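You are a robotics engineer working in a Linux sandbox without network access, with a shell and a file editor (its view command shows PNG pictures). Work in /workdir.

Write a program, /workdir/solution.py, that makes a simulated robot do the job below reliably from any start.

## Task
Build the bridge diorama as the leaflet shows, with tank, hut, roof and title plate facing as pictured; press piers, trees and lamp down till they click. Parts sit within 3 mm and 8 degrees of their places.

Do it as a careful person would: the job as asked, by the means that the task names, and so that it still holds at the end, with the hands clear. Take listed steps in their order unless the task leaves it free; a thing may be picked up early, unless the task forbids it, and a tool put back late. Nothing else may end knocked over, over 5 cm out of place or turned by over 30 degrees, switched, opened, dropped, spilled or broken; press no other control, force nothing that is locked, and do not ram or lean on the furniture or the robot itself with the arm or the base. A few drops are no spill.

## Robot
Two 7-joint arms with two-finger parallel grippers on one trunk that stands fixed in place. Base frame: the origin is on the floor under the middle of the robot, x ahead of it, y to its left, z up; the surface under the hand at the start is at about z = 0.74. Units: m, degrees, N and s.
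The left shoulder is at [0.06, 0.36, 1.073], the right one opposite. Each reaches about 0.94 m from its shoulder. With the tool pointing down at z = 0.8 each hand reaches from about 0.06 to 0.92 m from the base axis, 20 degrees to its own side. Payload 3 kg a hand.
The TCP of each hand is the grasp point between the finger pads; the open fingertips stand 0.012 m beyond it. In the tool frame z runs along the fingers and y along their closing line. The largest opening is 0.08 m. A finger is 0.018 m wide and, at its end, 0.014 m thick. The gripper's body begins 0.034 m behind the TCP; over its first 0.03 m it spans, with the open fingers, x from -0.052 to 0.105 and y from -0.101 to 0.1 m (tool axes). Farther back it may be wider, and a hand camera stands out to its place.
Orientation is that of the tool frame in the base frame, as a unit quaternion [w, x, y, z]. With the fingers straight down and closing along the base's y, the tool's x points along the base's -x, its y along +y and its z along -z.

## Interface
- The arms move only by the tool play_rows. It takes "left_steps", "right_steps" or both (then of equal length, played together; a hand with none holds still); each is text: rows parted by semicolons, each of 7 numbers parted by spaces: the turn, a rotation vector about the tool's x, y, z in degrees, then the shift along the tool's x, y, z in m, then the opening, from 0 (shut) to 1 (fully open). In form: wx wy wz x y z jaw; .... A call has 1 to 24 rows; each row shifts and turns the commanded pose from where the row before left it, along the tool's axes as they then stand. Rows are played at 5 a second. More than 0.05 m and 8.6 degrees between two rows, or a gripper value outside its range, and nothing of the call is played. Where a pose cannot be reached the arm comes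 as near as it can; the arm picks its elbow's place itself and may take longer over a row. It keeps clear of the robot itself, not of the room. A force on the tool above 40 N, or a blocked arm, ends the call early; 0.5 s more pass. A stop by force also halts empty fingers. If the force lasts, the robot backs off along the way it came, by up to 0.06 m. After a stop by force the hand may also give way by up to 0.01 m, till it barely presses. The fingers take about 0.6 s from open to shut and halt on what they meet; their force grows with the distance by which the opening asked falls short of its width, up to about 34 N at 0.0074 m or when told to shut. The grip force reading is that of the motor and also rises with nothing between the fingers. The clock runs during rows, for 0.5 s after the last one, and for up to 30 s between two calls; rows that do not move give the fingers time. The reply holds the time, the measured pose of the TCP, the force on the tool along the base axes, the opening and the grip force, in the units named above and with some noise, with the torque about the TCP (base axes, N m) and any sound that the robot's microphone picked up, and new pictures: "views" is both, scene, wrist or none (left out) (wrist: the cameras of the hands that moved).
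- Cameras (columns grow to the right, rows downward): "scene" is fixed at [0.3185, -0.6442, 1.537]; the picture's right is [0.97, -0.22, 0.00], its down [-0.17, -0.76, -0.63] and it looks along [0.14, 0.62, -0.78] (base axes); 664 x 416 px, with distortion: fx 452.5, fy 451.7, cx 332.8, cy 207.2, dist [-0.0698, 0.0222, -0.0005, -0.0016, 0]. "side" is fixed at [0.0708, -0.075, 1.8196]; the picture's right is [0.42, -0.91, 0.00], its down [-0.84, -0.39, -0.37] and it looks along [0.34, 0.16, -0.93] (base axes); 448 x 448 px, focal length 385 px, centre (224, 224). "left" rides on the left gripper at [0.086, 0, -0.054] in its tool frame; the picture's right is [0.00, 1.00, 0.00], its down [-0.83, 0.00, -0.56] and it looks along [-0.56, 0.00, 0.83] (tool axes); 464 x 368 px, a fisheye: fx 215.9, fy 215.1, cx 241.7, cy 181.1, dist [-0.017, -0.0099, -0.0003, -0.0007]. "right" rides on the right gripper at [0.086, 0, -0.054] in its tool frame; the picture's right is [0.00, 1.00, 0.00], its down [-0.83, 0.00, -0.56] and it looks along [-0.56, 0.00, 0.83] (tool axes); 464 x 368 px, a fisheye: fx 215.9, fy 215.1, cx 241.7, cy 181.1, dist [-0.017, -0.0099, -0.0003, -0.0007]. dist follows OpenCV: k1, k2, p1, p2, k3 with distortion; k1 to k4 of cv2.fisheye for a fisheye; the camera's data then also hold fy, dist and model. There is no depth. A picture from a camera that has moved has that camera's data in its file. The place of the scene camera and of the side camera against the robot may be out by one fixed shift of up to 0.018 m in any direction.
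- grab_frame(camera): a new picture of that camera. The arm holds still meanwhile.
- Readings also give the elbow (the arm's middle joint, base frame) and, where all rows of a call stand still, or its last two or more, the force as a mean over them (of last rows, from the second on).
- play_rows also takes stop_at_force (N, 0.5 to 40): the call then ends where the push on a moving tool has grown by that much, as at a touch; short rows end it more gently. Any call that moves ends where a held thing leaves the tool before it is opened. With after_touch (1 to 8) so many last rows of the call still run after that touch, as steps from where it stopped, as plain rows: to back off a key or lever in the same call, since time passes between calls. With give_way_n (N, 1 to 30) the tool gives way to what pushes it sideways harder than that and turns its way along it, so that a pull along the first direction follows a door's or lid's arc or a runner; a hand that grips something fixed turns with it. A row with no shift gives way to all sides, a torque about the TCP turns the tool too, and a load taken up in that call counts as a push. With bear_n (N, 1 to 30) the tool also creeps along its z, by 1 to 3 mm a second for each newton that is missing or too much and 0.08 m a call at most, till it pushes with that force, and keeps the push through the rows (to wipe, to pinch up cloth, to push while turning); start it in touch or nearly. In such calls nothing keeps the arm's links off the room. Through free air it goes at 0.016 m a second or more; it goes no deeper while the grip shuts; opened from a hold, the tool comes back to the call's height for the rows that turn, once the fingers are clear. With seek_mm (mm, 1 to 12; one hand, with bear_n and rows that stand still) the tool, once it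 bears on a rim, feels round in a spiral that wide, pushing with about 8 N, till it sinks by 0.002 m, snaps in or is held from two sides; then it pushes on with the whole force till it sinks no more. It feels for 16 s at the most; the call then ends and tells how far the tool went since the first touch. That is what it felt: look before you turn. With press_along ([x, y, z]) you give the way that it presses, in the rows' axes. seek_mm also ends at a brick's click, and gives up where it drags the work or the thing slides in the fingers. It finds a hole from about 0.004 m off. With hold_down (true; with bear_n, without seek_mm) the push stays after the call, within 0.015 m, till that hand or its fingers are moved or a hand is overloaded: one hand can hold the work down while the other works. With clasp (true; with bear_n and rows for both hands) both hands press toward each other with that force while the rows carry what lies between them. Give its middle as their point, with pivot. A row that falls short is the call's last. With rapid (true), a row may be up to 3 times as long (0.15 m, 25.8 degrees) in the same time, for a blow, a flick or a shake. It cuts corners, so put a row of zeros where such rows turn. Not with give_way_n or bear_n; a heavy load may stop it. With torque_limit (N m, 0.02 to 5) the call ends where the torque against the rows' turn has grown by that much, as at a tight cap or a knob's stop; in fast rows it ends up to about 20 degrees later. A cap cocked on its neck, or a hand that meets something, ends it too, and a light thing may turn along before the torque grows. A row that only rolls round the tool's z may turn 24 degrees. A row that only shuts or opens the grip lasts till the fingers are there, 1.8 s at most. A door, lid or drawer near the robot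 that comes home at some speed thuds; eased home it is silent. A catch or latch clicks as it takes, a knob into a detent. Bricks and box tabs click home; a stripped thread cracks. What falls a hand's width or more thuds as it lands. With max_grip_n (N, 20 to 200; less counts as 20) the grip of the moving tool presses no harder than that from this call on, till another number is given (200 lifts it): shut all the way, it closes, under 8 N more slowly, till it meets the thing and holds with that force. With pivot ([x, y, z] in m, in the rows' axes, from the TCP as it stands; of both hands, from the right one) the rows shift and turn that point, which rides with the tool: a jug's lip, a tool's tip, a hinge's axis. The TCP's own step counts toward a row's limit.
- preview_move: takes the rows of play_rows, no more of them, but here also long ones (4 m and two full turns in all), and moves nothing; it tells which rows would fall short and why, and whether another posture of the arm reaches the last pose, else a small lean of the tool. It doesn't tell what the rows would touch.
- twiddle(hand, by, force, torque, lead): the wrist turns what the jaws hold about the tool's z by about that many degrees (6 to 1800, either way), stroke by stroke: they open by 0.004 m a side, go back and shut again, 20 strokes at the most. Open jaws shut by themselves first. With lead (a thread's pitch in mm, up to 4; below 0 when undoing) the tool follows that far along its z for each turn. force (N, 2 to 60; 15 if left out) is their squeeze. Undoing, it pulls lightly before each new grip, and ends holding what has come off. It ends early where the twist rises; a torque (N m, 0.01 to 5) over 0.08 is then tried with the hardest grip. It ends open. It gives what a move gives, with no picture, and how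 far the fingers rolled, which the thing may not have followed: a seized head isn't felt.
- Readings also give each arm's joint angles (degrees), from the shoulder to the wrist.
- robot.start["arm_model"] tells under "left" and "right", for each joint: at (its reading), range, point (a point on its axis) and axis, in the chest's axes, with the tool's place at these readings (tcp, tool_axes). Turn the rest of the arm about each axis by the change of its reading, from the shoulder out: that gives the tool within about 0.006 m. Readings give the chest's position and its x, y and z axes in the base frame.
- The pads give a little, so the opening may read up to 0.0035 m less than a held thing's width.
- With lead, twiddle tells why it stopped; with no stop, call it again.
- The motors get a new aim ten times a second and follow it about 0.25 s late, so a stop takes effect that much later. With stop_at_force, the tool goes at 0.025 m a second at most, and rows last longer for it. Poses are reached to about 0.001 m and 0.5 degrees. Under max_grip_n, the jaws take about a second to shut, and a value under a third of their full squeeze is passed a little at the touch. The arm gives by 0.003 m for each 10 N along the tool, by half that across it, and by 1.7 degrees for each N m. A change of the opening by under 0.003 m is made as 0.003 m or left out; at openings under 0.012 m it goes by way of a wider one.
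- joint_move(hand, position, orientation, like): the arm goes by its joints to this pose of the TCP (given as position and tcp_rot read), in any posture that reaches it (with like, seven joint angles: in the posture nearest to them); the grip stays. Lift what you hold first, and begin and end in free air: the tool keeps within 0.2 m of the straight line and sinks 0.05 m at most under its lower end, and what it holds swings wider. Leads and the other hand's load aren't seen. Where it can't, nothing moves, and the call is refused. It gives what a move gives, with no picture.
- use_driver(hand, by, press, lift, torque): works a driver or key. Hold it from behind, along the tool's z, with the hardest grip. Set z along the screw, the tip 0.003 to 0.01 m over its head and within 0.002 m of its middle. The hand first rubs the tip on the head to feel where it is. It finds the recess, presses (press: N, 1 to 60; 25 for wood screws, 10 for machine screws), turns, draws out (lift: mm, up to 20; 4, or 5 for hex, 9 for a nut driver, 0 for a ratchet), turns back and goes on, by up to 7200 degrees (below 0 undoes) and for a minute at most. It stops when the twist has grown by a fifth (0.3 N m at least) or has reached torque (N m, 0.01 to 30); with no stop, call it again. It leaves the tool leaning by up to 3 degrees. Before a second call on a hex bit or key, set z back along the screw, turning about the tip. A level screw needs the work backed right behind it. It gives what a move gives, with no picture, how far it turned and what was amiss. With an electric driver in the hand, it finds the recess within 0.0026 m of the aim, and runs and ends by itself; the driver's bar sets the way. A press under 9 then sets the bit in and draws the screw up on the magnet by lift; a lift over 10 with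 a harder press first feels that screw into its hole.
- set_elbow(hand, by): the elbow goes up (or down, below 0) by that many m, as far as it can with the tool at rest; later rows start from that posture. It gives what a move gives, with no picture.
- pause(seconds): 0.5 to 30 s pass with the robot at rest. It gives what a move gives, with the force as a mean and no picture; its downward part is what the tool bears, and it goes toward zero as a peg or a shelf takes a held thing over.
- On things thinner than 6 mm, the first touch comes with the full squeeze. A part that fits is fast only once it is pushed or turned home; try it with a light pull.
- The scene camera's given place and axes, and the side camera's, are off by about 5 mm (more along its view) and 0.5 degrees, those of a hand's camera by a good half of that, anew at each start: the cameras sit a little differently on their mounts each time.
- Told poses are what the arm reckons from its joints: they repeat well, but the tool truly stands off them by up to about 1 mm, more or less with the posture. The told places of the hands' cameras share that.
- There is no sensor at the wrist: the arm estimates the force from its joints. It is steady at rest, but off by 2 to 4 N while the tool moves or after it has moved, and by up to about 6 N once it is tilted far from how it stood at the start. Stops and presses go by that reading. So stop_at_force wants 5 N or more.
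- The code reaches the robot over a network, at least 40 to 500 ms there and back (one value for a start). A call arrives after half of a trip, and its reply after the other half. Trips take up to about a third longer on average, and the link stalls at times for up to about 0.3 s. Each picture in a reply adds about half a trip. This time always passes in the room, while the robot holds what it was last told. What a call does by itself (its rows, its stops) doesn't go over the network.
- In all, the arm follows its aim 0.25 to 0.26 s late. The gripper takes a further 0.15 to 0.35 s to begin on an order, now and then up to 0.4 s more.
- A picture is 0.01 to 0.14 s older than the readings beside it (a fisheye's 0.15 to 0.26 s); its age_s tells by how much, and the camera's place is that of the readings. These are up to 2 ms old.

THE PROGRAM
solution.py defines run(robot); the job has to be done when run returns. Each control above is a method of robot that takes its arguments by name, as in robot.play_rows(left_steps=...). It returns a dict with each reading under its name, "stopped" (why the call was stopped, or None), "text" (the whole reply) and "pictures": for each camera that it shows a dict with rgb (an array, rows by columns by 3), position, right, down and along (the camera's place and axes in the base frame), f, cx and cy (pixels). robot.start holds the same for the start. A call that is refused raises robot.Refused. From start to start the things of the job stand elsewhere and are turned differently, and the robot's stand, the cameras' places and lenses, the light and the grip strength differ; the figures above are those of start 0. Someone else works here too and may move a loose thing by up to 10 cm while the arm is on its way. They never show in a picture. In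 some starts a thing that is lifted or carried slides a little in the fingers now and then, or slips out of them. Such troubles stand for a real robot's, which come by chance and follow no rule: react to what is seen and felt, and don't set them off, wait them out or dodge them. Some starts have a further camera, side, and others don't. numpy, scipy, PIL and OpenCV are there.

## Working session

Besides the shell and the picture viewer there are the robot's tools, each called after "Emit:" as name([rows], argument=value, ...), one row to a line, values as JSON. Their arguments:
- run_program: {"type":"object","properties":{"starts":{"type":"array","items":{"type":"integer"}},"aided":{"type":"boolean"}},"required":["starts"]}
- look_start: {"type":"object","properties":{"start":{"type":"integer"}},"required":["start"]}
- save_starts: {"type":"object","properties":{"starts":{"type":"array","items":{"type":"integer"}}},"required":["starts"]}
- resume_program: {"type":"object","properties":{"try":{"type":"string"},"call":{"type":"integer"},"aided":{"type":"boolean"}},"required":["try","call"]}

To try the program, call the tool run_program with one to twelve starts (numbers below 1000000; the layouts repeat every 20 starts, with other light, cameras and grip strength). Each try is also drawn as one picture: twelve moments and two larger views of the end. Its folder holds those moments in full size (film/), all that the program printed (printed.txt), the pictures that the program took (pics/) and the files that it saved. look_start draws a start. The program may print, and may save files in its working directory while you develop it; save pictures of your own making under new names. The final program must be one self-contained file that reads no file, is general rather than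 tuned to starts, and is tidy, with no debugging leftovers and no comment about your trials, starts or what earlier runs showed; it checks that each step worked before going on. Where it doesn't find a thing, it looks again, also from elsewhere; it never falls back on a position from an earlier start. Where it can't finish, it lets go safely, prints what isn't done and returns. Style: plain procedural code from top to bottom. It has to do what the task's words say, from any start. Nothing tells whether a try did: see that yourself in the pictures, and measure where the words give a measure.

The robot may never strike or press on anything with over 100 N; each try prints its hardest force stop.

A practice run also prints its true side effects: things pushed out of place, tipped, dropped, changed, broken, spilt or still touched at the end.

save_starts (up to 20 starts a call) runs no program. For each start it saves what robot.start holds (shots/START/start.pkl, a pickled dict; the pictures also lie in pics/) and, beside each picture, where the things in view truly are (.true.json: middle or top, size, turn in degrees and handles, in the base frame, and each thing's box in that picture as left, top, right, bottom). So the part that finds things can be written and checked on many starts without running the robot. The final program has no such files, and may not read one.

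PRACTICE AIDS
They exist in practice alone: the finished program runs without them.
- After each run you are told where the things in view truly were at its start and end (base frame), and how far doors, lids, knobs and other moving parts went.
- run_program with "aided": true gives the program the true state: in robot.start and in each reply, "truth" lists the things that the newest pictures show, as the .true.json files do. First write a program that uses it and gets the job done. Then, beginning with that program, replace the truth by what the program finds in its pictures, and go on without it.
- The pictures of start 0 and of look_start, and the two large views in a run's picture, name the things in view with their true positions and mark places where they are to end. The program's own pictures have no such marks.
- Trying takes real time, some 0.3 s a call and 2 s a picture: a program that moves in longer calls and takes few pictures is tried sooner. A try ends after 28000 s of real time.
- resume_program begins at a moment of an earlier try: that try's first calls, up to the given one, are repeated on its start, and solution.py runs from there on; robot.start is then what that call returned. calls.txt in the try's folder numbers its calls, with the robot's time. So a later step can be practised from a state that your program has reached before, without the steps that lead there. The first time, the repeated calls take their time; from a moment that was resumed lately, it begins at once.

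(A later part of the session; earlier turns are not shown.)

Emit:
run_program(starts=[10,11,12,13,14,15,16,17,18,19], aided=true)

```text
start 10: the program ran to its end; ended at 131 s after 99 calls; force stops 0; side effects: none; picture: runs/013_start10/film.png
truly, at the start (base frame, m): diorama base middle [0.411, 0.05, 0.765], turned -90.0 degrees; bridge truss middle [0.498, 0.319, 0.757], turned -81.0 degrees; bridge truss middle [0.557, 0.403, 0.757], turned -107.0 degrees; bridge deck middle [0.379, 0.314, 0.745], turned -176.0 degrees; guard hut middle [0.242, 0.054, 0.757], turned 50.0 degrees; hut roof middle [0.366, -0.198, 0.751], turned -80.0 degrees; title plate middle [0.261, -0.02, 0.749], turned 169.0 degrees; forest green model middle [0.32, -0.381, 0.757], turned -75.0 degrees; bridge pier middle [0.245, 0.196, 0.75], turned -153.0 degrees; model tree middle [0.481, -0.157, 0.753], turned -58.0 degrees; bridge pier middle [0.272, 0.412, 0.75], turned -178.0 degrees; model tree middle [0.605, -0.229, 0.753], turned 2.0 degrees; model street lamp middle [0.455, -0.37, 0.748], turned -10.0 degrees; diorama leaflet middle [0.72, 0.056, 0.873], turned -86.0 degrees; blue retail carton middle [0.806, -0.353, 0.815], turned -92.0 degrees; blue retail carton middle [0.806, -0.35, 0.765], turned -88.0 degrees
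truly, at the end (base frame, m): diorama base middle [0.411, 0.05, 0.765], turned -90.0 degrees; bridge truss middle [0.498, 0.319, 0.757], turned -81.0 degrees; bridge truss middle [0.557, 0.403, 0.757], turned -107.0 degrees; bridge deck middle [0.379, 0.314, 0.745], turned -176.0 degrees; guard hut middle [0.242, 0.054, 0.757], turned 50.0 degrees; hut roof middle [0.366, -0.198, 0.751], turned -80.0 degrees; title plate middle [0.261, -0.02, 0.749], turned 169.0 degrees; forest green model middle [0.32, -0.381, 0.757], turned -75.0 degrees; bridge pier middle [0.245, 0.196, 0.75], turned -153.0 degrees; model tree middle [0.481, -0.157, 0.753], turned -58.0 degrees; bridge pier middle [0.272, 0.412, 0.75], turned -178.0 degrees; model tree middle [0.605, -0.229, 0.753], turned 2.0 degrees; model street lamp middle [0.455, -0.37, 0.748], turned -10.0 degrees; yellow flock jar middle [0.786, 0.37, 0.776], turned -74.0 degrees; brown flock jar middle [0.798, 0.445, 0.776], turned -88.0 degrees; green flock jar middle [0.786, 0.52, 0.776], turned -102.0 degrees
truly, parts that move: green gift box lid flap turns from 90 (shut) to 0 (open) degrees: 0 at the start, 0 to 0 on the way, 0 at the end
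no look model
no look pier

start 11: the program ran to its end; ended at 142 s after 103 calls; force stops 0; side effects: none; picture: runs/013_start11/film.png
truly, at the start (base frame, m): diorama base middle [0.45, 0.227, 0.765], turned 109.0 degrees; bridge truss middle [0.484, 0.539, 0.757], turned -111.0 degrees; bridge truss middle [0.548, 0.517, 0.757], turned -95.0 degrees; bridge deck middle [0.396, 0.51, 0.745], turned -93.0 degrees; guard hut middle [0.255, 0.134, 0.757], turned 17.0 degrees; hut roof middle [0.49, -0.163, 0.751], turned -32.0 degrees; title plate middle [0.261, 0.046, 0.749], turned 26.0 degrees; forest green model middle [0.285, -0.143, 0.757], turned -31.0 degrees; bridge pier middle [0.253, 0.395, 0.75], turned 29.0 degrees; model tree middle [0.58, -0.266, 0.753], turned -90.0 degrees; bridge pier middle [0.322, 0.553, 0.75], turned -162.0 degrees; model tree middle [0.524, -0.258, 0.753], turned -97.0 degrees; model street lamp middle [0.35, -0.272, 0.748], turned -149.0 degrees; diorama leaflet middle [0.719, 0.244, 0.873], turned -88.0 degrees; blue retail carton middle [0.806, -0.203, 0.815], turned -92.0 degrees; yellow flock jar middle [0.786, 0.52, 0.776], turned -74.0 degrees
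truly, at the end (base frame, m): diorama base middle [0.45, 0.227, 0.765], turned 109.0 degrees; bridge truss middle [0.484, 0.539, 0.757], turned -111.0 degrees; bridge truss middle [0.548, 0.517, 0.757], turned -95.0 degrees; bridge deck middle [0.396, 0.51, 0.745], turned -93.0 degrees; guard hut middle [0.255, 0.134, 0.757], turned 17.0 degrees; hut roof middle [0.49, -0.163, 0.751], turned -32.0 degrees; title plate middle [0.261, 0.046, 0.749], turned 26.0 degrees; forest green model middle [0.285, -0.143, 0.757], turned -31.0 degrees; bridge pier middle [0.253, 0.395, 0.75], turned 29.0 degrees; model tree middle [0.58, -0.266, 0.753], turned -90.0 degrees; bridge pier middle [0.322, 0.553, 0.75], turned -162.0 degrees; model tree middle [0.524, -0.258, 0.753], turned -97.0 degrees; model street lamp middle [0.35, -0.272, 0.748], turned -149.0 degrees; yellow flock jar middle [0.786, 0.52, 0.776], turned -74.0 degrees; brown flock jar middle [0.798, 0.595, 0.776], turned -88.0 degrees; green flock jar middle [0.786, 0.67, 0.776], turned -102.0 degrees
truly, parts that move: green gift box lid flap turns from 90 (shut) to 0 (open) degrees: 0 at the start, 0 to 0 on the way, 0 at the end; green gift box lid turns from 90 (shut) to 0 (open) degrees: 0 at the start, 0 to 0 on the way, 0 at the end; green gift box right lid wing turns from 90 (shut) to 0 (open) degrees: 0 at the start, 0 to 0 on the way, 0 at the end; green gift box left lid wing turns from 90 (shut) to 0 (open) degrees: 0 at the start, 0 to 0 on the way, 0 at the end
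no look pier

start 12: the program ran to its end; ended at 159 s after 99 calls; force stops 0; side effects: none; picture: runs/013_start12/film.png
truly, at the start (base frame, m): diorama base middle [0.502, 0.133, 0.765], turned 91.0 degrees; bridge truss middle [0.686, 0.384, 0.757], turned -105.0 degrees; bridge truss middle [0.586, 0.468, 0.757], turned -80.0 degrees; bridge deck middle [0.428, 0.441, 0.745], turned 98.0 degrees; guard hut middle [0.582, -0.23, 0.757], turned 126.0 degrees; hut roof middle [0.4, -0.325, 0.751], turned 103.0 degrees; title plate middle [0.39, -0.246, 0.749], turned -160.0 degrees; forest green model middle [0.788, -0.304, 0.757], turned -116.0 degrees; bridge pier middle [0.351, 0.162, 0.75], turned 16.0 degrees; model tree middle [0.656, -0.374, 0.753], turned -58.0 degrees; bridge pier middle [0.346, 0.276, 0.75], turned -25.0 degrees; model tree middle [0.537, -0.113, 0.753], turned -44.0 degrees; model street lamp middle [0.581, -0.354, 0.748], turned 119.0 degrees; diorama leaflet middle [0.798, 0.034, 0.873], turned -104.0 degrees; yellow flock jar middle [0.886, 0.42, 0.776], turned -74.0 degrees; blue retail carton middle [0.906, -0.303, 0.815], turned -92.0 degrees
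truly, at the end (base frame, m): diorama base middle [0.502, 0.133, 0.765], turned 91.0 degrees; bridge truss middle [0.686, 0.384, 0.757], turned -105.0 degrees; bridge truss middle [0.586, 0.468, 0.757], turned -80.0 degrees; bridge deck middle [0.428, 0.441, 0.745], turned 98.0 degrees; guard hut middle [0.582, -0.23, 0.757], turned 126.0 degrees; hut roof middle [0.4, -0.325, 0.751], turned 103.0 degrees; title plate middle [0.39, -0.246, 0.749], turned -160.0 degrees; forest green model middle [0.788, -0.304, 0.757], turned -116.0 degrees; bridge pier middle [0.351, 0.162, 0.75], turned 16.0 degrees; model tree middle [0.656, -0.374, 0.753], turned -58.0 degrees; bridge pier middle [0.346, 0.276, 0.75], turned -25.0 degrees; model tree middle [0.537, -0.113, 0.753], turned -44.0 degrees; model street lamp middle [0.581, -0.354, 0.748], turned 119.0 degrees; yellow flock jar middle [0.886, 0.42, 0.776], turned -74.0 degrees; brown flock jar middle [0.898, 0.495, 0.776], turned -88.0 degrees; green flock jar middle [0.886, 0.57, 0.776], turned -102.0 degrees
truly, parts that move: green gift box lid flap turns from 90 (shut) to 0 (open) degrees: 0 at the start, 0 to 0 on the way, 0 at the end; green gift box left lid wing turns from 90 (shut) to 0 (open) degrees: 0 at the start, 0 to 0 on the way, 0 at the end; green gift box lid turns from 90 (shut) to 0 (open) degrees: 0 at the start, 0 to 0 on the way, 0 at the end
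model the right arm has no free way

start 13: the program ran to its end; ended at 130 s after 104 calls; force stops 0; side effects: none; picture: runs/013_start13/film.png
truly, at the start (base frame, m): diorama base middle [0.448, 0.222, 0.765], turned -107.0 degrees; bridge truss middle [0.48, 0.522, 0.757], turned -93.0 degrees; bridge truss middle [0.526, 0.503, 0.757], turned -104.0 degrees; bridge deck middle [0.407, 0.523, 0.745], turned -94.0 degrees; guard hut middle [0.238, 0.186, 0.757], turned -180.0 degrees; hut roof middle [0.36, -0.072, 0.751], turned -41.0 degrees; title plate middle [0.393, -0.168, 0.749], turned 167.0 degrees; forest green model middle [0.446, -0.313, 0.757], turned 145.0 degrees; bridge pier middle [0.257, 0.348, 0.75], turned -43.0 degrees; model tree middle [0.242, -0.117, 0.753], turned -116.0 degrees; bridge pier middle [0.305, 0.465, 0.75], turned -23.0 degrees; model tree middle [0.657, -0.12, 0.753], turned -159.0 degrees; model street lamp middle [0.488, -0.048, 0.748], turned -100.0 degrees; blue retail carton middle [0.806, -0.203, 0.815], turned -92.0 degrees; blue retail carton middle [0.806, -0.2, 0.765], turned -88.0 degrees; diorama leaflet middle [0.72, 0.247, 0.873], turned -89.0 degrees
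truly, at the end (base frame, m): diorama base middle [0.448, 0.222, 0.765], turned -107.0 degrees; bridge truss middle [0.48, 0.522, 0.757], turned -93.0 degrees; bridge truss middle [0.526, 0.503, 0.757], turned -104.0 degrees; bridge deck middle [0.407, 0.523, 0.745], turned -94.0 degrees; guard hut middle [0.238, 0.186, 0.757], turned -180.0 degrees; hut roof middle [0.36, -0.072, 0.751], turned -41.0 degrees; title plate middle [0.393, -0.168, 0.749], turned 167.0 degrees; forest green model middle [0.446, -0.313, 0.757], turned 145.0 degrees; bridge pier middle [0.257, 0.348, 0.75], turned -43.0 degrees; model tree middle [0.242, -0.117, 0.753], turned -116.0 degrees; bridge pier middle [0.305, 0.465, 0.75], turned -23.0 degrees; model tree middle [0.657, -0.12, 0.753], turned -159.0 degrees; model street lamp middle [0.488, -0.048, 0.748], turned -100.0 degrees; yellow flock jar middle [0.786, 0.52, 0.776], turned -74.0 degrees; brown flock jar middle [0.798, 0.595, 0.776], turned -88.0 degrees; green flock jar middle [0.786, 0.67, 0.776], turned -102.0 degrees
truly, parts that move: green gift box lid flap turns from 90 (shut) to 0 (open) degrees: 0 at the start, 0 to 0 on the way, 0 at the end; green gift box lid turns from 90 (shut) to 0 (open) degrees: 0 at the start, 0 to 0 on the way, 0 at the end; green gift box right lid wing turns from 90 (shut) to 0 (open) degrees: 0 at the start, 0 to 0 on the way, 0 at the end
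no look pier

start 14: the program ran to its end; ended at 148 s after 107 calls; force stops 0; side effects: none; picture: runs/013_start14/film.png
truly, at the start (base frame, m): diorama base middle [0.486, 0.006, 0.765], turned -89.0 degrees; bridge truss middle [0.53, 0.339, 0.757], turned -102.0 degrees; bridge truss middle [0.606, 0.328, 0.757], turned -80.0 degrees; bridge deck middle [0.445, 0.322, 0.745], turned -77.0 degrees; guard hut middle [0.321, 0.023, 0.757], turned -179.0 degrees; hut roof middle [0.484, -0.234, 0.751], turned 125.0 degrees; title plate middle [0.329, -0.196, 0.749], turned 120.0 degrees; forest green model middle [0.363, -0.468, 0.757], turned -22.0 degrees; bridge pier middle [0.343, 0.421, 0.75], turned 144.0 degrees; model tree middle [0.632, -0.425, 0.753], turned -91.0 degrees; bridge pier middle [0.323, 0.207, 0.75], turned -80.0 degrees; model tree middle [0.32, -0.299, 0.753], turned 4.0 degrees; model street lamp middle [0.489, -0.319, 0.748], turned 121.0 degrees; diorama leaflet middle [0.781, 0.046, 0.873], turned -80.0 degrees; yellow flock jar middle [0.836, 0.32, 0.776], turned -74.0 degrees; brown flock jar middle [0.848, 0.395, 0.776], turned -88.0 degrees
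truly, at the end (base frame, m): diorama base middle [0.486, 0.006, 0.765], turned -89.0 degrees; bridge truss middle [0.53, 0.339, 0.757], turned -102.0 degrees; bridge truss middle [0.606, 0.328, 0.757], turned -80.0 degrees; bridge deck middle [0.445, 0.322, 0.745], turned -77.0 degrees; guard hut middle [0.321, 0.023, 0.757], turned -179.0 degrees; hut roof middle [0.484, -0.234, 0.751], turned 125.0 degrees; title plate middle [0.329, -0.196, 0.749], turned 120.0 degrees; forest green model middle [0.363, -0.468, 0.757], turned -22.0 degrees; bridge pier middle [0.343, 0.421, 0.75], turned 144.0 degrees; model tree middle [0.632, -0.425, 0.753], turned -91.0 degrees; bridge pier middle [0.323, 0.207, 0.75], turned -80.0 degrees; model tree middle [0.32, -0.299, 0.753], turned 4.0 degrees; model street lamp middle [0.489, -0.319, 0.748], turned 121.0 degrees; yellow flock jar middle [0.836, 0.32, 0.776], turned -74.0 degrees; brown flock jar middle [0.848, 0.395, 0.776], turned -88.0 degrees; green flock jar middle [0.836, 0.47, 0.776], turned -102.0 degrees
truly, parts that move: green gift box lid flap turns from 90 (shut) to 0 (open) degrees: 0 at the start, 0 to 0 on the way, 0 at the end; green gift box left lid wing turns from 90 (shut) to 0 (open) degrees: 0 at the start, 0 to 0 on the way, 0 at the end; green gift box lid turns from 90 (shut) to 0 (open) degrees: 0 at the start, 0 to 0 on the way, 0 at the end

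start 15: the program ran to its end; ended at 122 s after 110 calls; force stops 0; side effects: none; picture: runs/013_start15/film.png
truly, at the start (base frame, m): diorama base middle [0.466, 0.08, 0.765], turned -97.0 degrees; bridge truss middle [0.644, 0.365, 0.757], turned -82.0 degrees; bridge truss middle [0.731, 0.393, 0.757], turned -96.0 degrees; bridge deck middle [0.553, 0.374, 0.745], turned -71.0 degrees; guard hut middle [0.834, -0.387, 0.757], turned 179.0 degrees; hut roof middle [0.634, -0.037, 0.751], turned -170.0 degrees; title plate middle [0.524, -0.133, 0.749], turned 13.0 degrees; forest green model middle [0.486, -0.281, 0.757], turned -113.0 degrees; bridge pier middle [0.433, 0.379, 0.75], turned 83.0 degrees; model tree middle [0.664, -0.254, 0.753], turned 54.0 degrees; bridge pier middle [0.661, 0.229, 0.75], turned 94.0 degrees; model tree middle [0.625, -0.122, 0.753], turned 91.0 degrees; model street lamp middle [0.756, -0.372, 0.748], turned -86.0 degrees; diorama leaflet middle [0.868, 0.022, 0.873], turned -101.0 degrees
truly, at the end (base frame, m): diorama base middle [0.466, 0.08, 0.765], turned -97.0 degrees; bridge truss middle [0.644, 0.365, 0.757], turned -82.0 degrees; bridge truss middle [0.731, 0.393, 0.757], turned -96.0 degrees; bridge deck middle [0.553, 0.374, 0.745], turned -71.0 degrees; guard hut middle [0.834, -0.387, 0.757], turned 179.0 degrees; hut roof middle [0.634, -0.037, 0.751], turned -170.0 degrees; title plate middle [0.524, -0.133, 0.749], turned 13.0 degrees; forest green model middle [0.486, -0.281, 0.757], turned -113.0 degrees; bridge pier middle [0.433, 0.379, 0.75], turned 83.0 degrees; model tree middle [0.664, -0.254, 0.753], turned 54.0 degrees; bridge pier middle [0.661, 0.229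, 0.75], turned 94.0 degrees; model tree middle [0.625, -0.122, 0.753], turned 91.0 degrees; model street lamp middle [0.756, -0.372, 0.748], turned -86.0 degrees; yellow flock jar middle [0.936, 0.37, 0.776], turned -74.0 degrees; brown flock jar middle [0.948, 0.445, 0.776], turned -88.0 degrees; diorama leaflet middle [0.868, 0.022, 0.873], turned -101.0 degrees
truly, parts that move: green gift box lid flap turns from 90 (shut) to 0 (open) degrees: 0 at the start, 0 to 0 on the way, 0 at the end

start 16: the program ran to its end; ended at 127 s after 98 calls; force stops 0; side effects: none; picture: runs/013_start16/film.png
truly, at the start (base frame, m): diorama base middle [0.411, 0.1, 0.765], turned -90.0 degrees; bridge truss middle [0.583, 0.314, 0.757], turned -84.0 degrees; bridge truss middle [0.508, 0.445, 0.757], turned -110.0 degrees; bridge deck middle [0.384, 0.406, 0.745], turned 100.0 degrees; guard hut middle [0.573, -0.407, 0.757], turned -47.0 degrees; hut roof middle [0.504, -0.261, 0.751], turned -114.0 degrees; title plate middle [0.235, -0.261, 0.749], turned 114.0 degrees; forest green model middle [0.252, 0.05, 0.757], turned 81.0 degrees; bridge pier middle [0.258, 0.267, 0.75], turned 64.0 degrees; model tree middle [0.552, 0.051, 0.753], turned -128.0 degrees; bridge pier middle [0.277, 0.397, 0.75], turned -130.0 degrees; model tree middle [0.395, -0.312, 0.753], turned 146.0 degrees; model street lamp middle [0.47, -0.191, 0.748], turned -31.0 degrees; diorama leaflet middle [0.724, 0.098, 0.873], turned -90.0 degrees; blue retail carton middle [0.806, -0.303, 0.815], turned -92.0 degrees; blue retail carton middle [0.806, -0.3, 0.765], turned -88.0 degrees
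truly, at the end (base frame, m): diorama base middle [0.411, 0.1, 0.765], turned -90.0 degrees; bridge truss middle [0.583, 0.314, 0.757], turned -84.0 degrees; bridge truss middle [0.508, 0.445, 0.757], turned -110.0 degrees; bridge deck middle [0.384, 0.406, 0.745], turned 100.0 degrees; guard hut middle [0.573, -0.407, 0.757], turned -47.0 degrees; hut roof middle [0.504, -0.261, 0.751], turned -114.0 degrees; title plate middle [0.235, -0.261, 0.749], turned 114.0 degrees; forest green model middle [0.252, 0.05, 0.757], turned 81.0 degrees; bridge pier middle [0.258, 0.267, 0.75], turned 64.0 degrees; model tree middle [0.552, 0.051, 0.753], turned -128.0 degrees; bridge pier middle [0.277, 0.397, 0.75], turned -130.0 degrees; model tree middle [0.395, -0.312, 0.753], turned 146.0 degrees; model street lamp middle [0.47, -0.191, 0.748], turned -31.0 degrees; yellow flock jar middle [0.786, 0.42, 0.776], turned -74.0 degrees; brown flock jar middle [0.798, 0.495, 0.776], turned -88.0 degrees; green flock jar middle [0.786, 0.57, 0.776], turned -102.0 degrees
truly, parts that move: green gift box lid flap turns from 90 (shut) to 0 (open) degrees: 0 at the start, 0 to 0 on the way, 0 at the end
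no look plate
no look pier

start 17: the program ran to its end; ended at 128 s after 102 calls; force stops 0; side effects: none; picture: runs/013_start17/film.png
truly, at the start (base frame, m): diorama base middle [0.446, 0.19, 0.765], turned -85.0 degrees; bridge truss middle [0.546, 0.532, 0.757], turned -96.0 degrees; bridge truss middle [0.613, 0.451, 0.757], turned -89.0 degrees; bridge deck middle [0.471, 0.509, 0.745], turned 76.0 degrees; guard hut middle [0.396, -0.071, 0.757], turned -101.0 degrees; hut roof middle [0.29, -0.033, 0.751], turned -28.0 degrees; title plate middle [0.476, -0.276, 0.749], turned -109.0 degrees; forest green model middle [0.673, -0.213, 0.757], turned 2.0 degrees; bridge pier middle [0.357, 0.482, 0.75], turned -31.0 degrees; model tree middle [0.627, 0.034, 0.753], turned -79.0 degrees; bridge pier middle [0.286, 0.273, 0.75], turned -19.0 degrees; model tree middle [0.503, -0.118, 0.753], turned 140.0 degrees; model street lamp middle [0.291, 0.128, 0.748], turned -158.0 degrees; diorama leaflet middle [0.783, 0.22, 0.873], turned -85.0 degrees; blue retail carton middle [0.856, -0.203, 0.815], turned -92.0 degrees
truly, at the end (base frame, m): diorama base middle [0.446, 0.19, 0.765], turned -85.0 degrees; bridge truss middle [0.546, 0.532, 0.757], turned -96.0 degrees; bridge truss middle [0.613, 0.451, 0.757], turned -89.0 degrees; bridge deck middle [0.471, 0.509, 0.745], turned 76.0 degrees; guard hut middle [0.396, -0.071, 0.757], turned -101.0 degrees; hut roof middle [0.29, -0.033, 0.751], turned -28.0 degrees; title plate middle [0.476, -0.276, 0.749], turned -109.0 degrees; forest green model middle [0.673, -0.213, 0.757], turned 2.0 degrees; bridge pier middle [0.357, 0.482, 0.75], turned -31.0 degrees;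 model tree middle [0.627, 0.034, 0.753], turned -79.0 degrees; bridge pier middle [0.286, 0.273, 0.75], turned -19.0 degrees; model tree middle [0.503, -0.118, 0.753], turned 140.0 degrees; model street lamp middle [0.291, 0.128, 0.748], turned -158.0 degrees; yellow flock jar middle [0.836, 0.52, 0.776], turned -74.0 degrees; brown flock jar middle [0.848, 0.595, 0.776], turned -88.0 degrees; diorama leaflet middle [0.783, 0.22, 0.873], turned -85.0 degrees
truly, parts that move: green gift box lid flap turns from 90 (shut) to 0 (open) degrees: 0 at the start, 0 to 0 on the way, 0 at the end; green gift box lid turns from 90 (shut) to 0 (open) degrees: 0 at the start, 0 to 0 on the way, 0 at the end; green gift box left lid wing turns from 90 (shut) to 0 (open) degrees: 0 at the start, 0 to 0 on the way, 0 at the end; green gift box right lid wing turns from 90 (shut) to 0 (open) degrees: 0 at the start, 0 to 0 on the way, 0 at the end
no look pier

start 18: the program ran to its end; ended at 133 s after 108 calls; force stops 0; side effects: none; picture: runs/013_start18/film.png
truly, at the start (base frame, m): diorama base middle [0.563, 0.103, 0.765], turned -86.0 degrees; bridge truss middle [0.584, 0.382, 0.757], turned -97.0 degrees; bridge truss middle [0.629, 0.409, 0.757], turned -91.0 degrees; bridge deck middle [0.401, 0.461, 0.745], turned -154.0 degrees; guard hut middle [0.474, -0.134, 0.757], turned -11.0 degrees; hut roof middle [0.406, 0.022, 0.751], turned -70.0 degrees; title plate middle [0.324, -0.312, 0.749], turned 92.0 degrees; forest green model middle [0.431, -0.235, 0.757], turned 180.0 degrees; bridge pier middle [0.38, 0.308, 0.75], turned -114.0 degrees; model tree middle [0.393, -0.146, 0.753], turned -95.0 degrees; bridge pier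 middle [0.37, 0.144, 0.75], turned -46.0 degrees; model tree middle [0.525, -0.335, 0.753], turned -95.0 degrees; model street lamp middle [0.606, -0.175, 0.748], turned -67.0 degrees; diorama leaflet middle [0.795, 0.143, 0.873], turned -91.0 degrees
truly, at the end (base frame, m): diorama base middle [0.563, 0.103, 0.765], turned -86.0 degrees; bridge truss middle [0.584, 0.382, 0.757], turned -97.0 degrees; bridge truss middle [0.629, 0.409, 0.757], turned -91.0 degrees; bridge deck middle [0.401, 0.461, 0.745], turned -154.0 degrees; guard hut middle [0.474, -0.134, 0.757], turned -11.0 degrees; hut roof middle [0.406, 0.022, 0.751], turned -70.0 degrees; title plate middle [0.324, -0.312, 0.749], turned 92.0 degrees; forest green model middle [0.431, -0.235, 0.757], turned 180.0 degrees; bridge pier middle [0.38, 0.308, 0.75], turned -114.0 degrees; model tree middle [0.393, -0.146, 0.753], turned -95.0 degrees; bridge pier middle [0.37, 0.144, 0.75], turned -46.0 degrees; model tree middle [0.525, -0.335, 0.753], turned -95.0 degrees; model street lamp middle [0.606, -0.175, 0.748], turned -67.0 degrees; yellow flock jar middle [0.886, 0.42, 0.776], turned -74.0 degrees; brown flock jar middle [0.898, 0.495, 0.776], turned -88.0 degrees; diorama leaflet middle [0.795, 0.143, 0.873], turned -91.0 degrees
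truly, parts that move: green gift box lid flap turns from 90 (shut) to 0 (open) degrees: 0 at the start, 0 to 0 on the way, 0 at the end; green gift box left lid wing turns from 90 (shut) to 0 (open) degrees: 0 at the start, 0 to 0 on the way, 0 at the end

start 19: the program ran to its end; ended at 133 s after 109 calls; force stops 0; side effects: none; picture: runs/013_start19/film.png
truly, at the start (base frame, m): diorama base middle [0.645, 0.088, 0.765], turned -91.0 degrees; bridge truss middle [0.69, 0.395, 0.757], turned -94.0 degrees; bridge truss middle [0.743, 0.412, 0.757], turned -100.0 degrees; bridge deck middle [0.556, 0.341, 0.745], turned 165.0 degrees; guard hut middle [0.505, 0.048, 0.757], turned 22.0 degrees; hut roof middle [0.863, -0.35, 0.751], turned 178.0 degrees; title plate middle [0.447, 0.129, 0.749], turned 53.0 degrees; forest green model middle [0.507, -0.368, 0.757], turned -146.0 degrees; bridge pier middle [0.553, 0.511, 0.75], turned -145.0 degrees; model tree middle [0.447, -0.086, 0.753], turned -116.0 degrees; bridge pier middle [0.462, 0.224, 0.75], turned -136.0 degrees; model tree middle [0.683, -0.151, 0.753], turned -132.0 degrees; model street lamp middle [0.649, -0.393, 0.748], turned 29.0 degrees; diorama leaflet middle [0.89, 0.051, 0.873], turned -98.0 degrees
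truly, at the end (base frame, m): diorama base middle [0.645, 0.088, 0.765], turned -91.0 degrees; bridge truss middle [0.69, 0.395, 0.757], turned -94.0 degrees; bridge truss middle [0.743, 0.412, 0.757], turned -100.0 degrees; bridge deck middle [0.556, 0.341, 0.745], turned 165.0 degrees; guard hut middle [0.505, 0.048, 0.757], turned 22.0 degrees; hut roof middle [0.863, -0.35, 0.751], turned 178.0 degrees; title plate middle [0.447, 0.129, 0.749], turned 53.0 degrees; forest green model middle [0.507, -0.368, 0.757], turned -146.0 degrees; bridge pier middle [0.553, 0.511, 0.75], turned -145.0 degrees; model tree middle [0.447, -0.086, 0.753], turned -116.0 degrees; bridge pier middle [0.462, 0.224, 0.75], turned -136.0 degrees; model tree middle [0.683, -0.151, 0.753], turned -132.0 degrees; model street lamp middle [0.649, -0.393, 0.748], turned 29.0 degrees; yellow flock jar middle [0.986, 0.42, 0.776], turned -74.0 degrees; brown flock jar middle [0.998, 0.495, 0.776], turned -88.0 degrees; green flock jar middle [0.986, 0.57, 0.776], turned -102.0 degrees
truly, parts that move: green gift box lid flap turns from 90 (shut) to 0 (open) degrees: 0 at the start, 0 to 0 on the way, 0 at the end; green gift box left lid wing turns from 90 (shut) to 0 (open) degrees: 0 at the start, 0 to 0 on the way, 0 at the end; green gift box lid turns from 90 (shut) to 0 (open) degrees: 0 at the start, 0 to 0 on the way, 0 at the end; green gift box right lid wing turns from 90 (shut) to 0 (open) degrees: 0 at the start, 0 to 0 on the way, 0 at the end
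```

```bash
cd /workdir && ls -la . src dev tmp | head -120 && cat src/00_head.py src/10_geometry.py
```

```text
.:
total 72
drwxr-xr-x  9 agent agent  4096 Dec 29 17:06 .
drwxr-xr-x 22 root  root   4096 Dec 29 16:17 ..
drwxr-xr-x  2 agent agent  4096 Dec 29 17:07 dev
-rw-r--r--  1 agent agent   635 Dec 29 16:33 mont.py
drwxr-xr-x  2 agent agent  4096 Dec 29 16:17 pics
drwxr-xr-x 31 agent agent  4096 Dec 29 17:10 runs
drwxr-xr-x 22 agent agent  4096 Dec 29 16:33 shots
-rw-r--r--  1 agent agent 19700 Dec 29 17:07 solution.py
drwxr-xr-x  2 agent agent  4096 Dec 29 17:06 src
drwxr-xr-x  3 agent agent  4096 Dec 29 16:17 start0
drwxr-xr-x  2 agent agent  4096 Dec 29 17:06 tmp
-rw-r--r--  1 agent agent   621 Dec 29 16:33 tools_truth.py

dev:
total 64
drwxr-xr-x 2 agent agent 4096 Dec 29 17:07 .
drwxr-xr-x 9 agent agent 4096 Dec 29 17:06 ..
-rw-r--r-- 1 agent agent 3728 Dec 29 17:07 collect.py
-rw-r--r-- 1 agent agent  795 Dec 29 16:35 ex1.py
-rw-r--r-- 1 agent agent 3291 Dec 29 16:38 ex2.py
-rw-r--r-- 1 agent agent 1910 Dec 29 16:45 ex3.py
-rw-r--r-- 1 agent agent 1282 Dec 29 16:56 ex4.py
-rw-r--r-- 1 agent agent 1684 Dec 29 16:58 ex5.py
-rw-r--r-- 1 agent agent 1461 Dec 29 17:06 fake.py
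-rw-r--r-- 1 agent agent 1462 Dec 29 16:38 kin0.py
-rw-r--r-- 1 agent agent 3221 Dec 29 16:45 kin1.py
-rw-r--r-- 1 agent agent 2123 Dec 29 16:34 lib0.py
-rw-r--r-- 1 agent agent 6964 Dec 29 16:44 meas.py
-rw-r--r-- 1 agent agent 1809 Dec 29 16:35 mot0.py
-rw-r--r-- 1 agent agent 2125 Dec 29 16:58 mot1.py

src:
total 32
drwxr-xr-x 2 agent agent  4096 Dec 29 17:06 .
drwxr-xr-x 9 agent agent  4096 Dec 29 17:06 ..
-rw-r--r-- 1 agent agent   564 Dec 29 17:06 00_head.py
-rw-r--r-- 1 agent agent  4418 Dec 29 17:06 10_geometry.py
-rw-r--r-- 1 agent agent 10990 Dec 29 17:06 40_arm.py

tmp:
total 8800
drwxr-xr-x 2 agent agent    4096 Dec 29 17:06 .
drwxr-xr-x 9 agent agent    4096 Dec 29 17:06 ..
-rw-r--r-- 1 agent agent 1745107 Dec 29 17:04 a.png
-rw-r--r-- 1 agent agent 1259264 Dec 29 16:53 b.png
-rw-r--r-- 1 agent agent    1048 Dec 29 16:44 base0.pkl
-rw-r--r-- 1 agent agent    1082 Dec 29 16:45 base1.pkl
-rw-r--r-- 1 agent agent 2587939 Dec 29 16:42 c.png
-rw-r--r-- 1 agent agent     204 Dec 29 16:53 calR.pkl
-rw-r--r-- 1 agent agent 3339478 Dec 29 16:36 d.png
-rw-r--r-- 1 agent agent     426 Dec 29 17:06 dry.py
-rw-r--r-- 1 agent agent    6264 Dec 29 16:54 k.py
-rw-r--r-- 1 agent agent     979 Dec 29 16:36 leaf.py
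-rw-r--r-- 1 agent agent    1800 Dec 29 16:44 mbase.py
-rw-r--r-- 1 agent agent    1601 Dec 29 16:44 mbase2.py
-rw-r--r-- 1 agent agent    1413 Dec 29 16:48 mcal.py
-rw-r--r-- 1 agent agent    1359 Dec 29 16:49 mcal2.py
-rw-r--r-- 1 agent agent    2178 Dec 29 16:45 mparts.py
-rw-r--r-- 1 agent agent    3515 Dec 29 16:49 mparts2.py
-rw-r--r-- 1 agent agent    1617 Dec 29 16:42 v.py
-rw-r--r-- 1 agent agent     663 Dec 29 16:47 v2.py
"""Builds the bridge diorama with two arms and their hand cameras."""
import math
from functools import lru_cache
from itertools import product
from types import SimpleNamespace as Record

import cv2
import numpy as np
from scipy import ndimage
from scipy.spatial import ConvexHull, cKDTree
from scipy.spatial.transform import Rotation

MM = 0.001
FAR = 9.0
TABLE = 0.74
HANDS = ("left", "right")
SIDE = {"left": 1, "right": -1}
DOWN = np.diag([-1.0, 1.0, -1.0, 1.0])

world = Record()
arms = {}


class Trouble(Exception):
    """A step did not go as planned."""

# ---------------------------------------------------------------- geometry

def unit(v):
    v = np.asarray(v, float)
    return v / np.linalg.norm(v, axis=-1, keepdims=True)


def frame(position=(0, 0, 0), axes=np.eye(3)):
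    T = np.eye(4)
    T[:3, :3], T[:3, 3] = axes, position
    return T


def shift(x=0, y=0, z=0):
    """A translation, given in mm."""
    return frame(np.array([x, y, z]) * MM)


def turn(axis, degrees):
    vector = np.eye(3)["xyz".index(axis)] * math.radians(degrees)
    return frame(axes=cv2.Rodrigues(vector)[0])


def twist(v):
    """The small motion with shift v[:3] and rotation vector v[3:]."""
    return frame(v[:3], cv2.Rodrigues(np.array(v[3:6], float))[0])


def inv(T):
    return frame(-T[:3, :3].T @ T[:3, 3], T[:3, :3].T)


def apply(T, points):
    return np.asarray(points) @ T[:3, :3].T + T[:3, 3]


def rotvec(T):
    return Rotation.from_matrix(T[..., :3, :3]).as_rotvec()


def apart(A, B):
    """Distance in mm and angle in degrees between two poses."""
    D = inv(A) @ B
    return np.linalg.norm(D[:3, 3]) / MM, math.degrees(np.linalg.norm(rotvec(D)))


def on_table(x, y, yaw=0):
    return frame((x, y, TABLE)) @ turn("z", yaw)


def box(x0, x1, y0, y1, z0, z1):
    return [(x, y, z) for x in (x0, x1) for y in (y0, y1) for z in (z0, z1)]


def prism(axis, start, end, outline):
    """A convex outline drawn out along one axis."""
    return [np.insert(corner, "xyz".index(axis), at) for at in (start, end)
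            for corner in np.array(outline, float)]


def lathe(outline, x=0, y=0, sides=16):
    """A convex outline of (radius, height) turned about an upright axis."""
    return [(x + r * math.cos(a), y + r * math.sin(a), z) for r, z in outline
            for a in np.arange(sides) * 2 * math.pi / sides]


def make_shape(solids, spacing=4):
    """Planes, edges and surface points of a union of convex (material, corners in mm)."""
    planes, first, edges, corners, skin = [], [], [], [], []
    for _, points in solids:
        points = np.array(points, float) * MM
        hull = ConvexHull(points)
        alike = np.abs(hull.equations[:, None] - hull.equations).max(2) < 1e-5
        kept, face = np.unique(alike.argmax(1), return_inverse=True)
        face, known = face + len(planes), sum(map(len, corners))
        for i, triangle in enumerate(hull.simplices):
            edges += [(*(np.delete(triangle, j) + known), face[i], face[other])
                      for j, other in enumerate(hull.neighbors[i]) if face[i] < face[other]]
            a, b, c = points[triangle]
            n = int(np.ptp(points[triangle], axis=0).max() / (spacing * MM)) + 2
            s, t = np.tril_indices(n + 1)
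            skin.append(a + np.outer(s - t, b - a) / n + np.outer(t, c - a) / n)
        first.append(len(planes))
        planes += list(hull.equations[kept])
        corners.append(points)
    skin = np.concatenate(skin)
    skin = skin[np.unique(np.round(skin / (0.7 * spacing * MM)), axis=0, return_index=True)[1]]
    planes, vertices = np.array(planes), np.concatenate(corners)
    owner = np.repeat(np.arange(len(first)), np.diff(first + [len(planes)]))
    return Record(normals=planes[:, :3], offsets=planes[:, 3], first=np.array(first), owner=owner,
                  edges=np.array(edges), vertices=vertices, solids=corners, skin=skin,
                  materials=[material for material, _ in solids],
                  middle=(vertices.min(0) + vertices.max(0)) / 2,
                  radius=np.linalg.norm(np.ptp(vertices, axis=0)) / 2)


def outside(shape, points):
    """How far each point lies outside each solid of a shape, at least."""
    return np.maximum.reduceat(points @ shape.normals.T + shape.offsets, shape.first, axis=1)


def cast(shape, origin, directions):
    """Range and face of the first hit of each ray on a shape; FAR and -1 for a miss."""
    slope = directions @ shape.normals.T
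    slope[np.abs(slope) < 1e-9] = 1e-9
    crossing = -(shape.normals @ origin + shape.offsets) / slope
    entries = np.where(slope < 0, crossing, -FAR)
    enter = np.maximum.reduceat(entries, shape.first, axis=1)
    leave = np.minimum.reduceat(np.where(slope > 0, crossing, FAR), shape.first, axis=1)
    enter = np.where((enter < leave) & (enter > 0), enter, FAR)
    face = np.where(shape.owner == enter.argmin(1)[:, None], entries, -FAR).argmax(1)
    return enter.min(1), np.where(enter.min(1) < FAR, face, -1)
```

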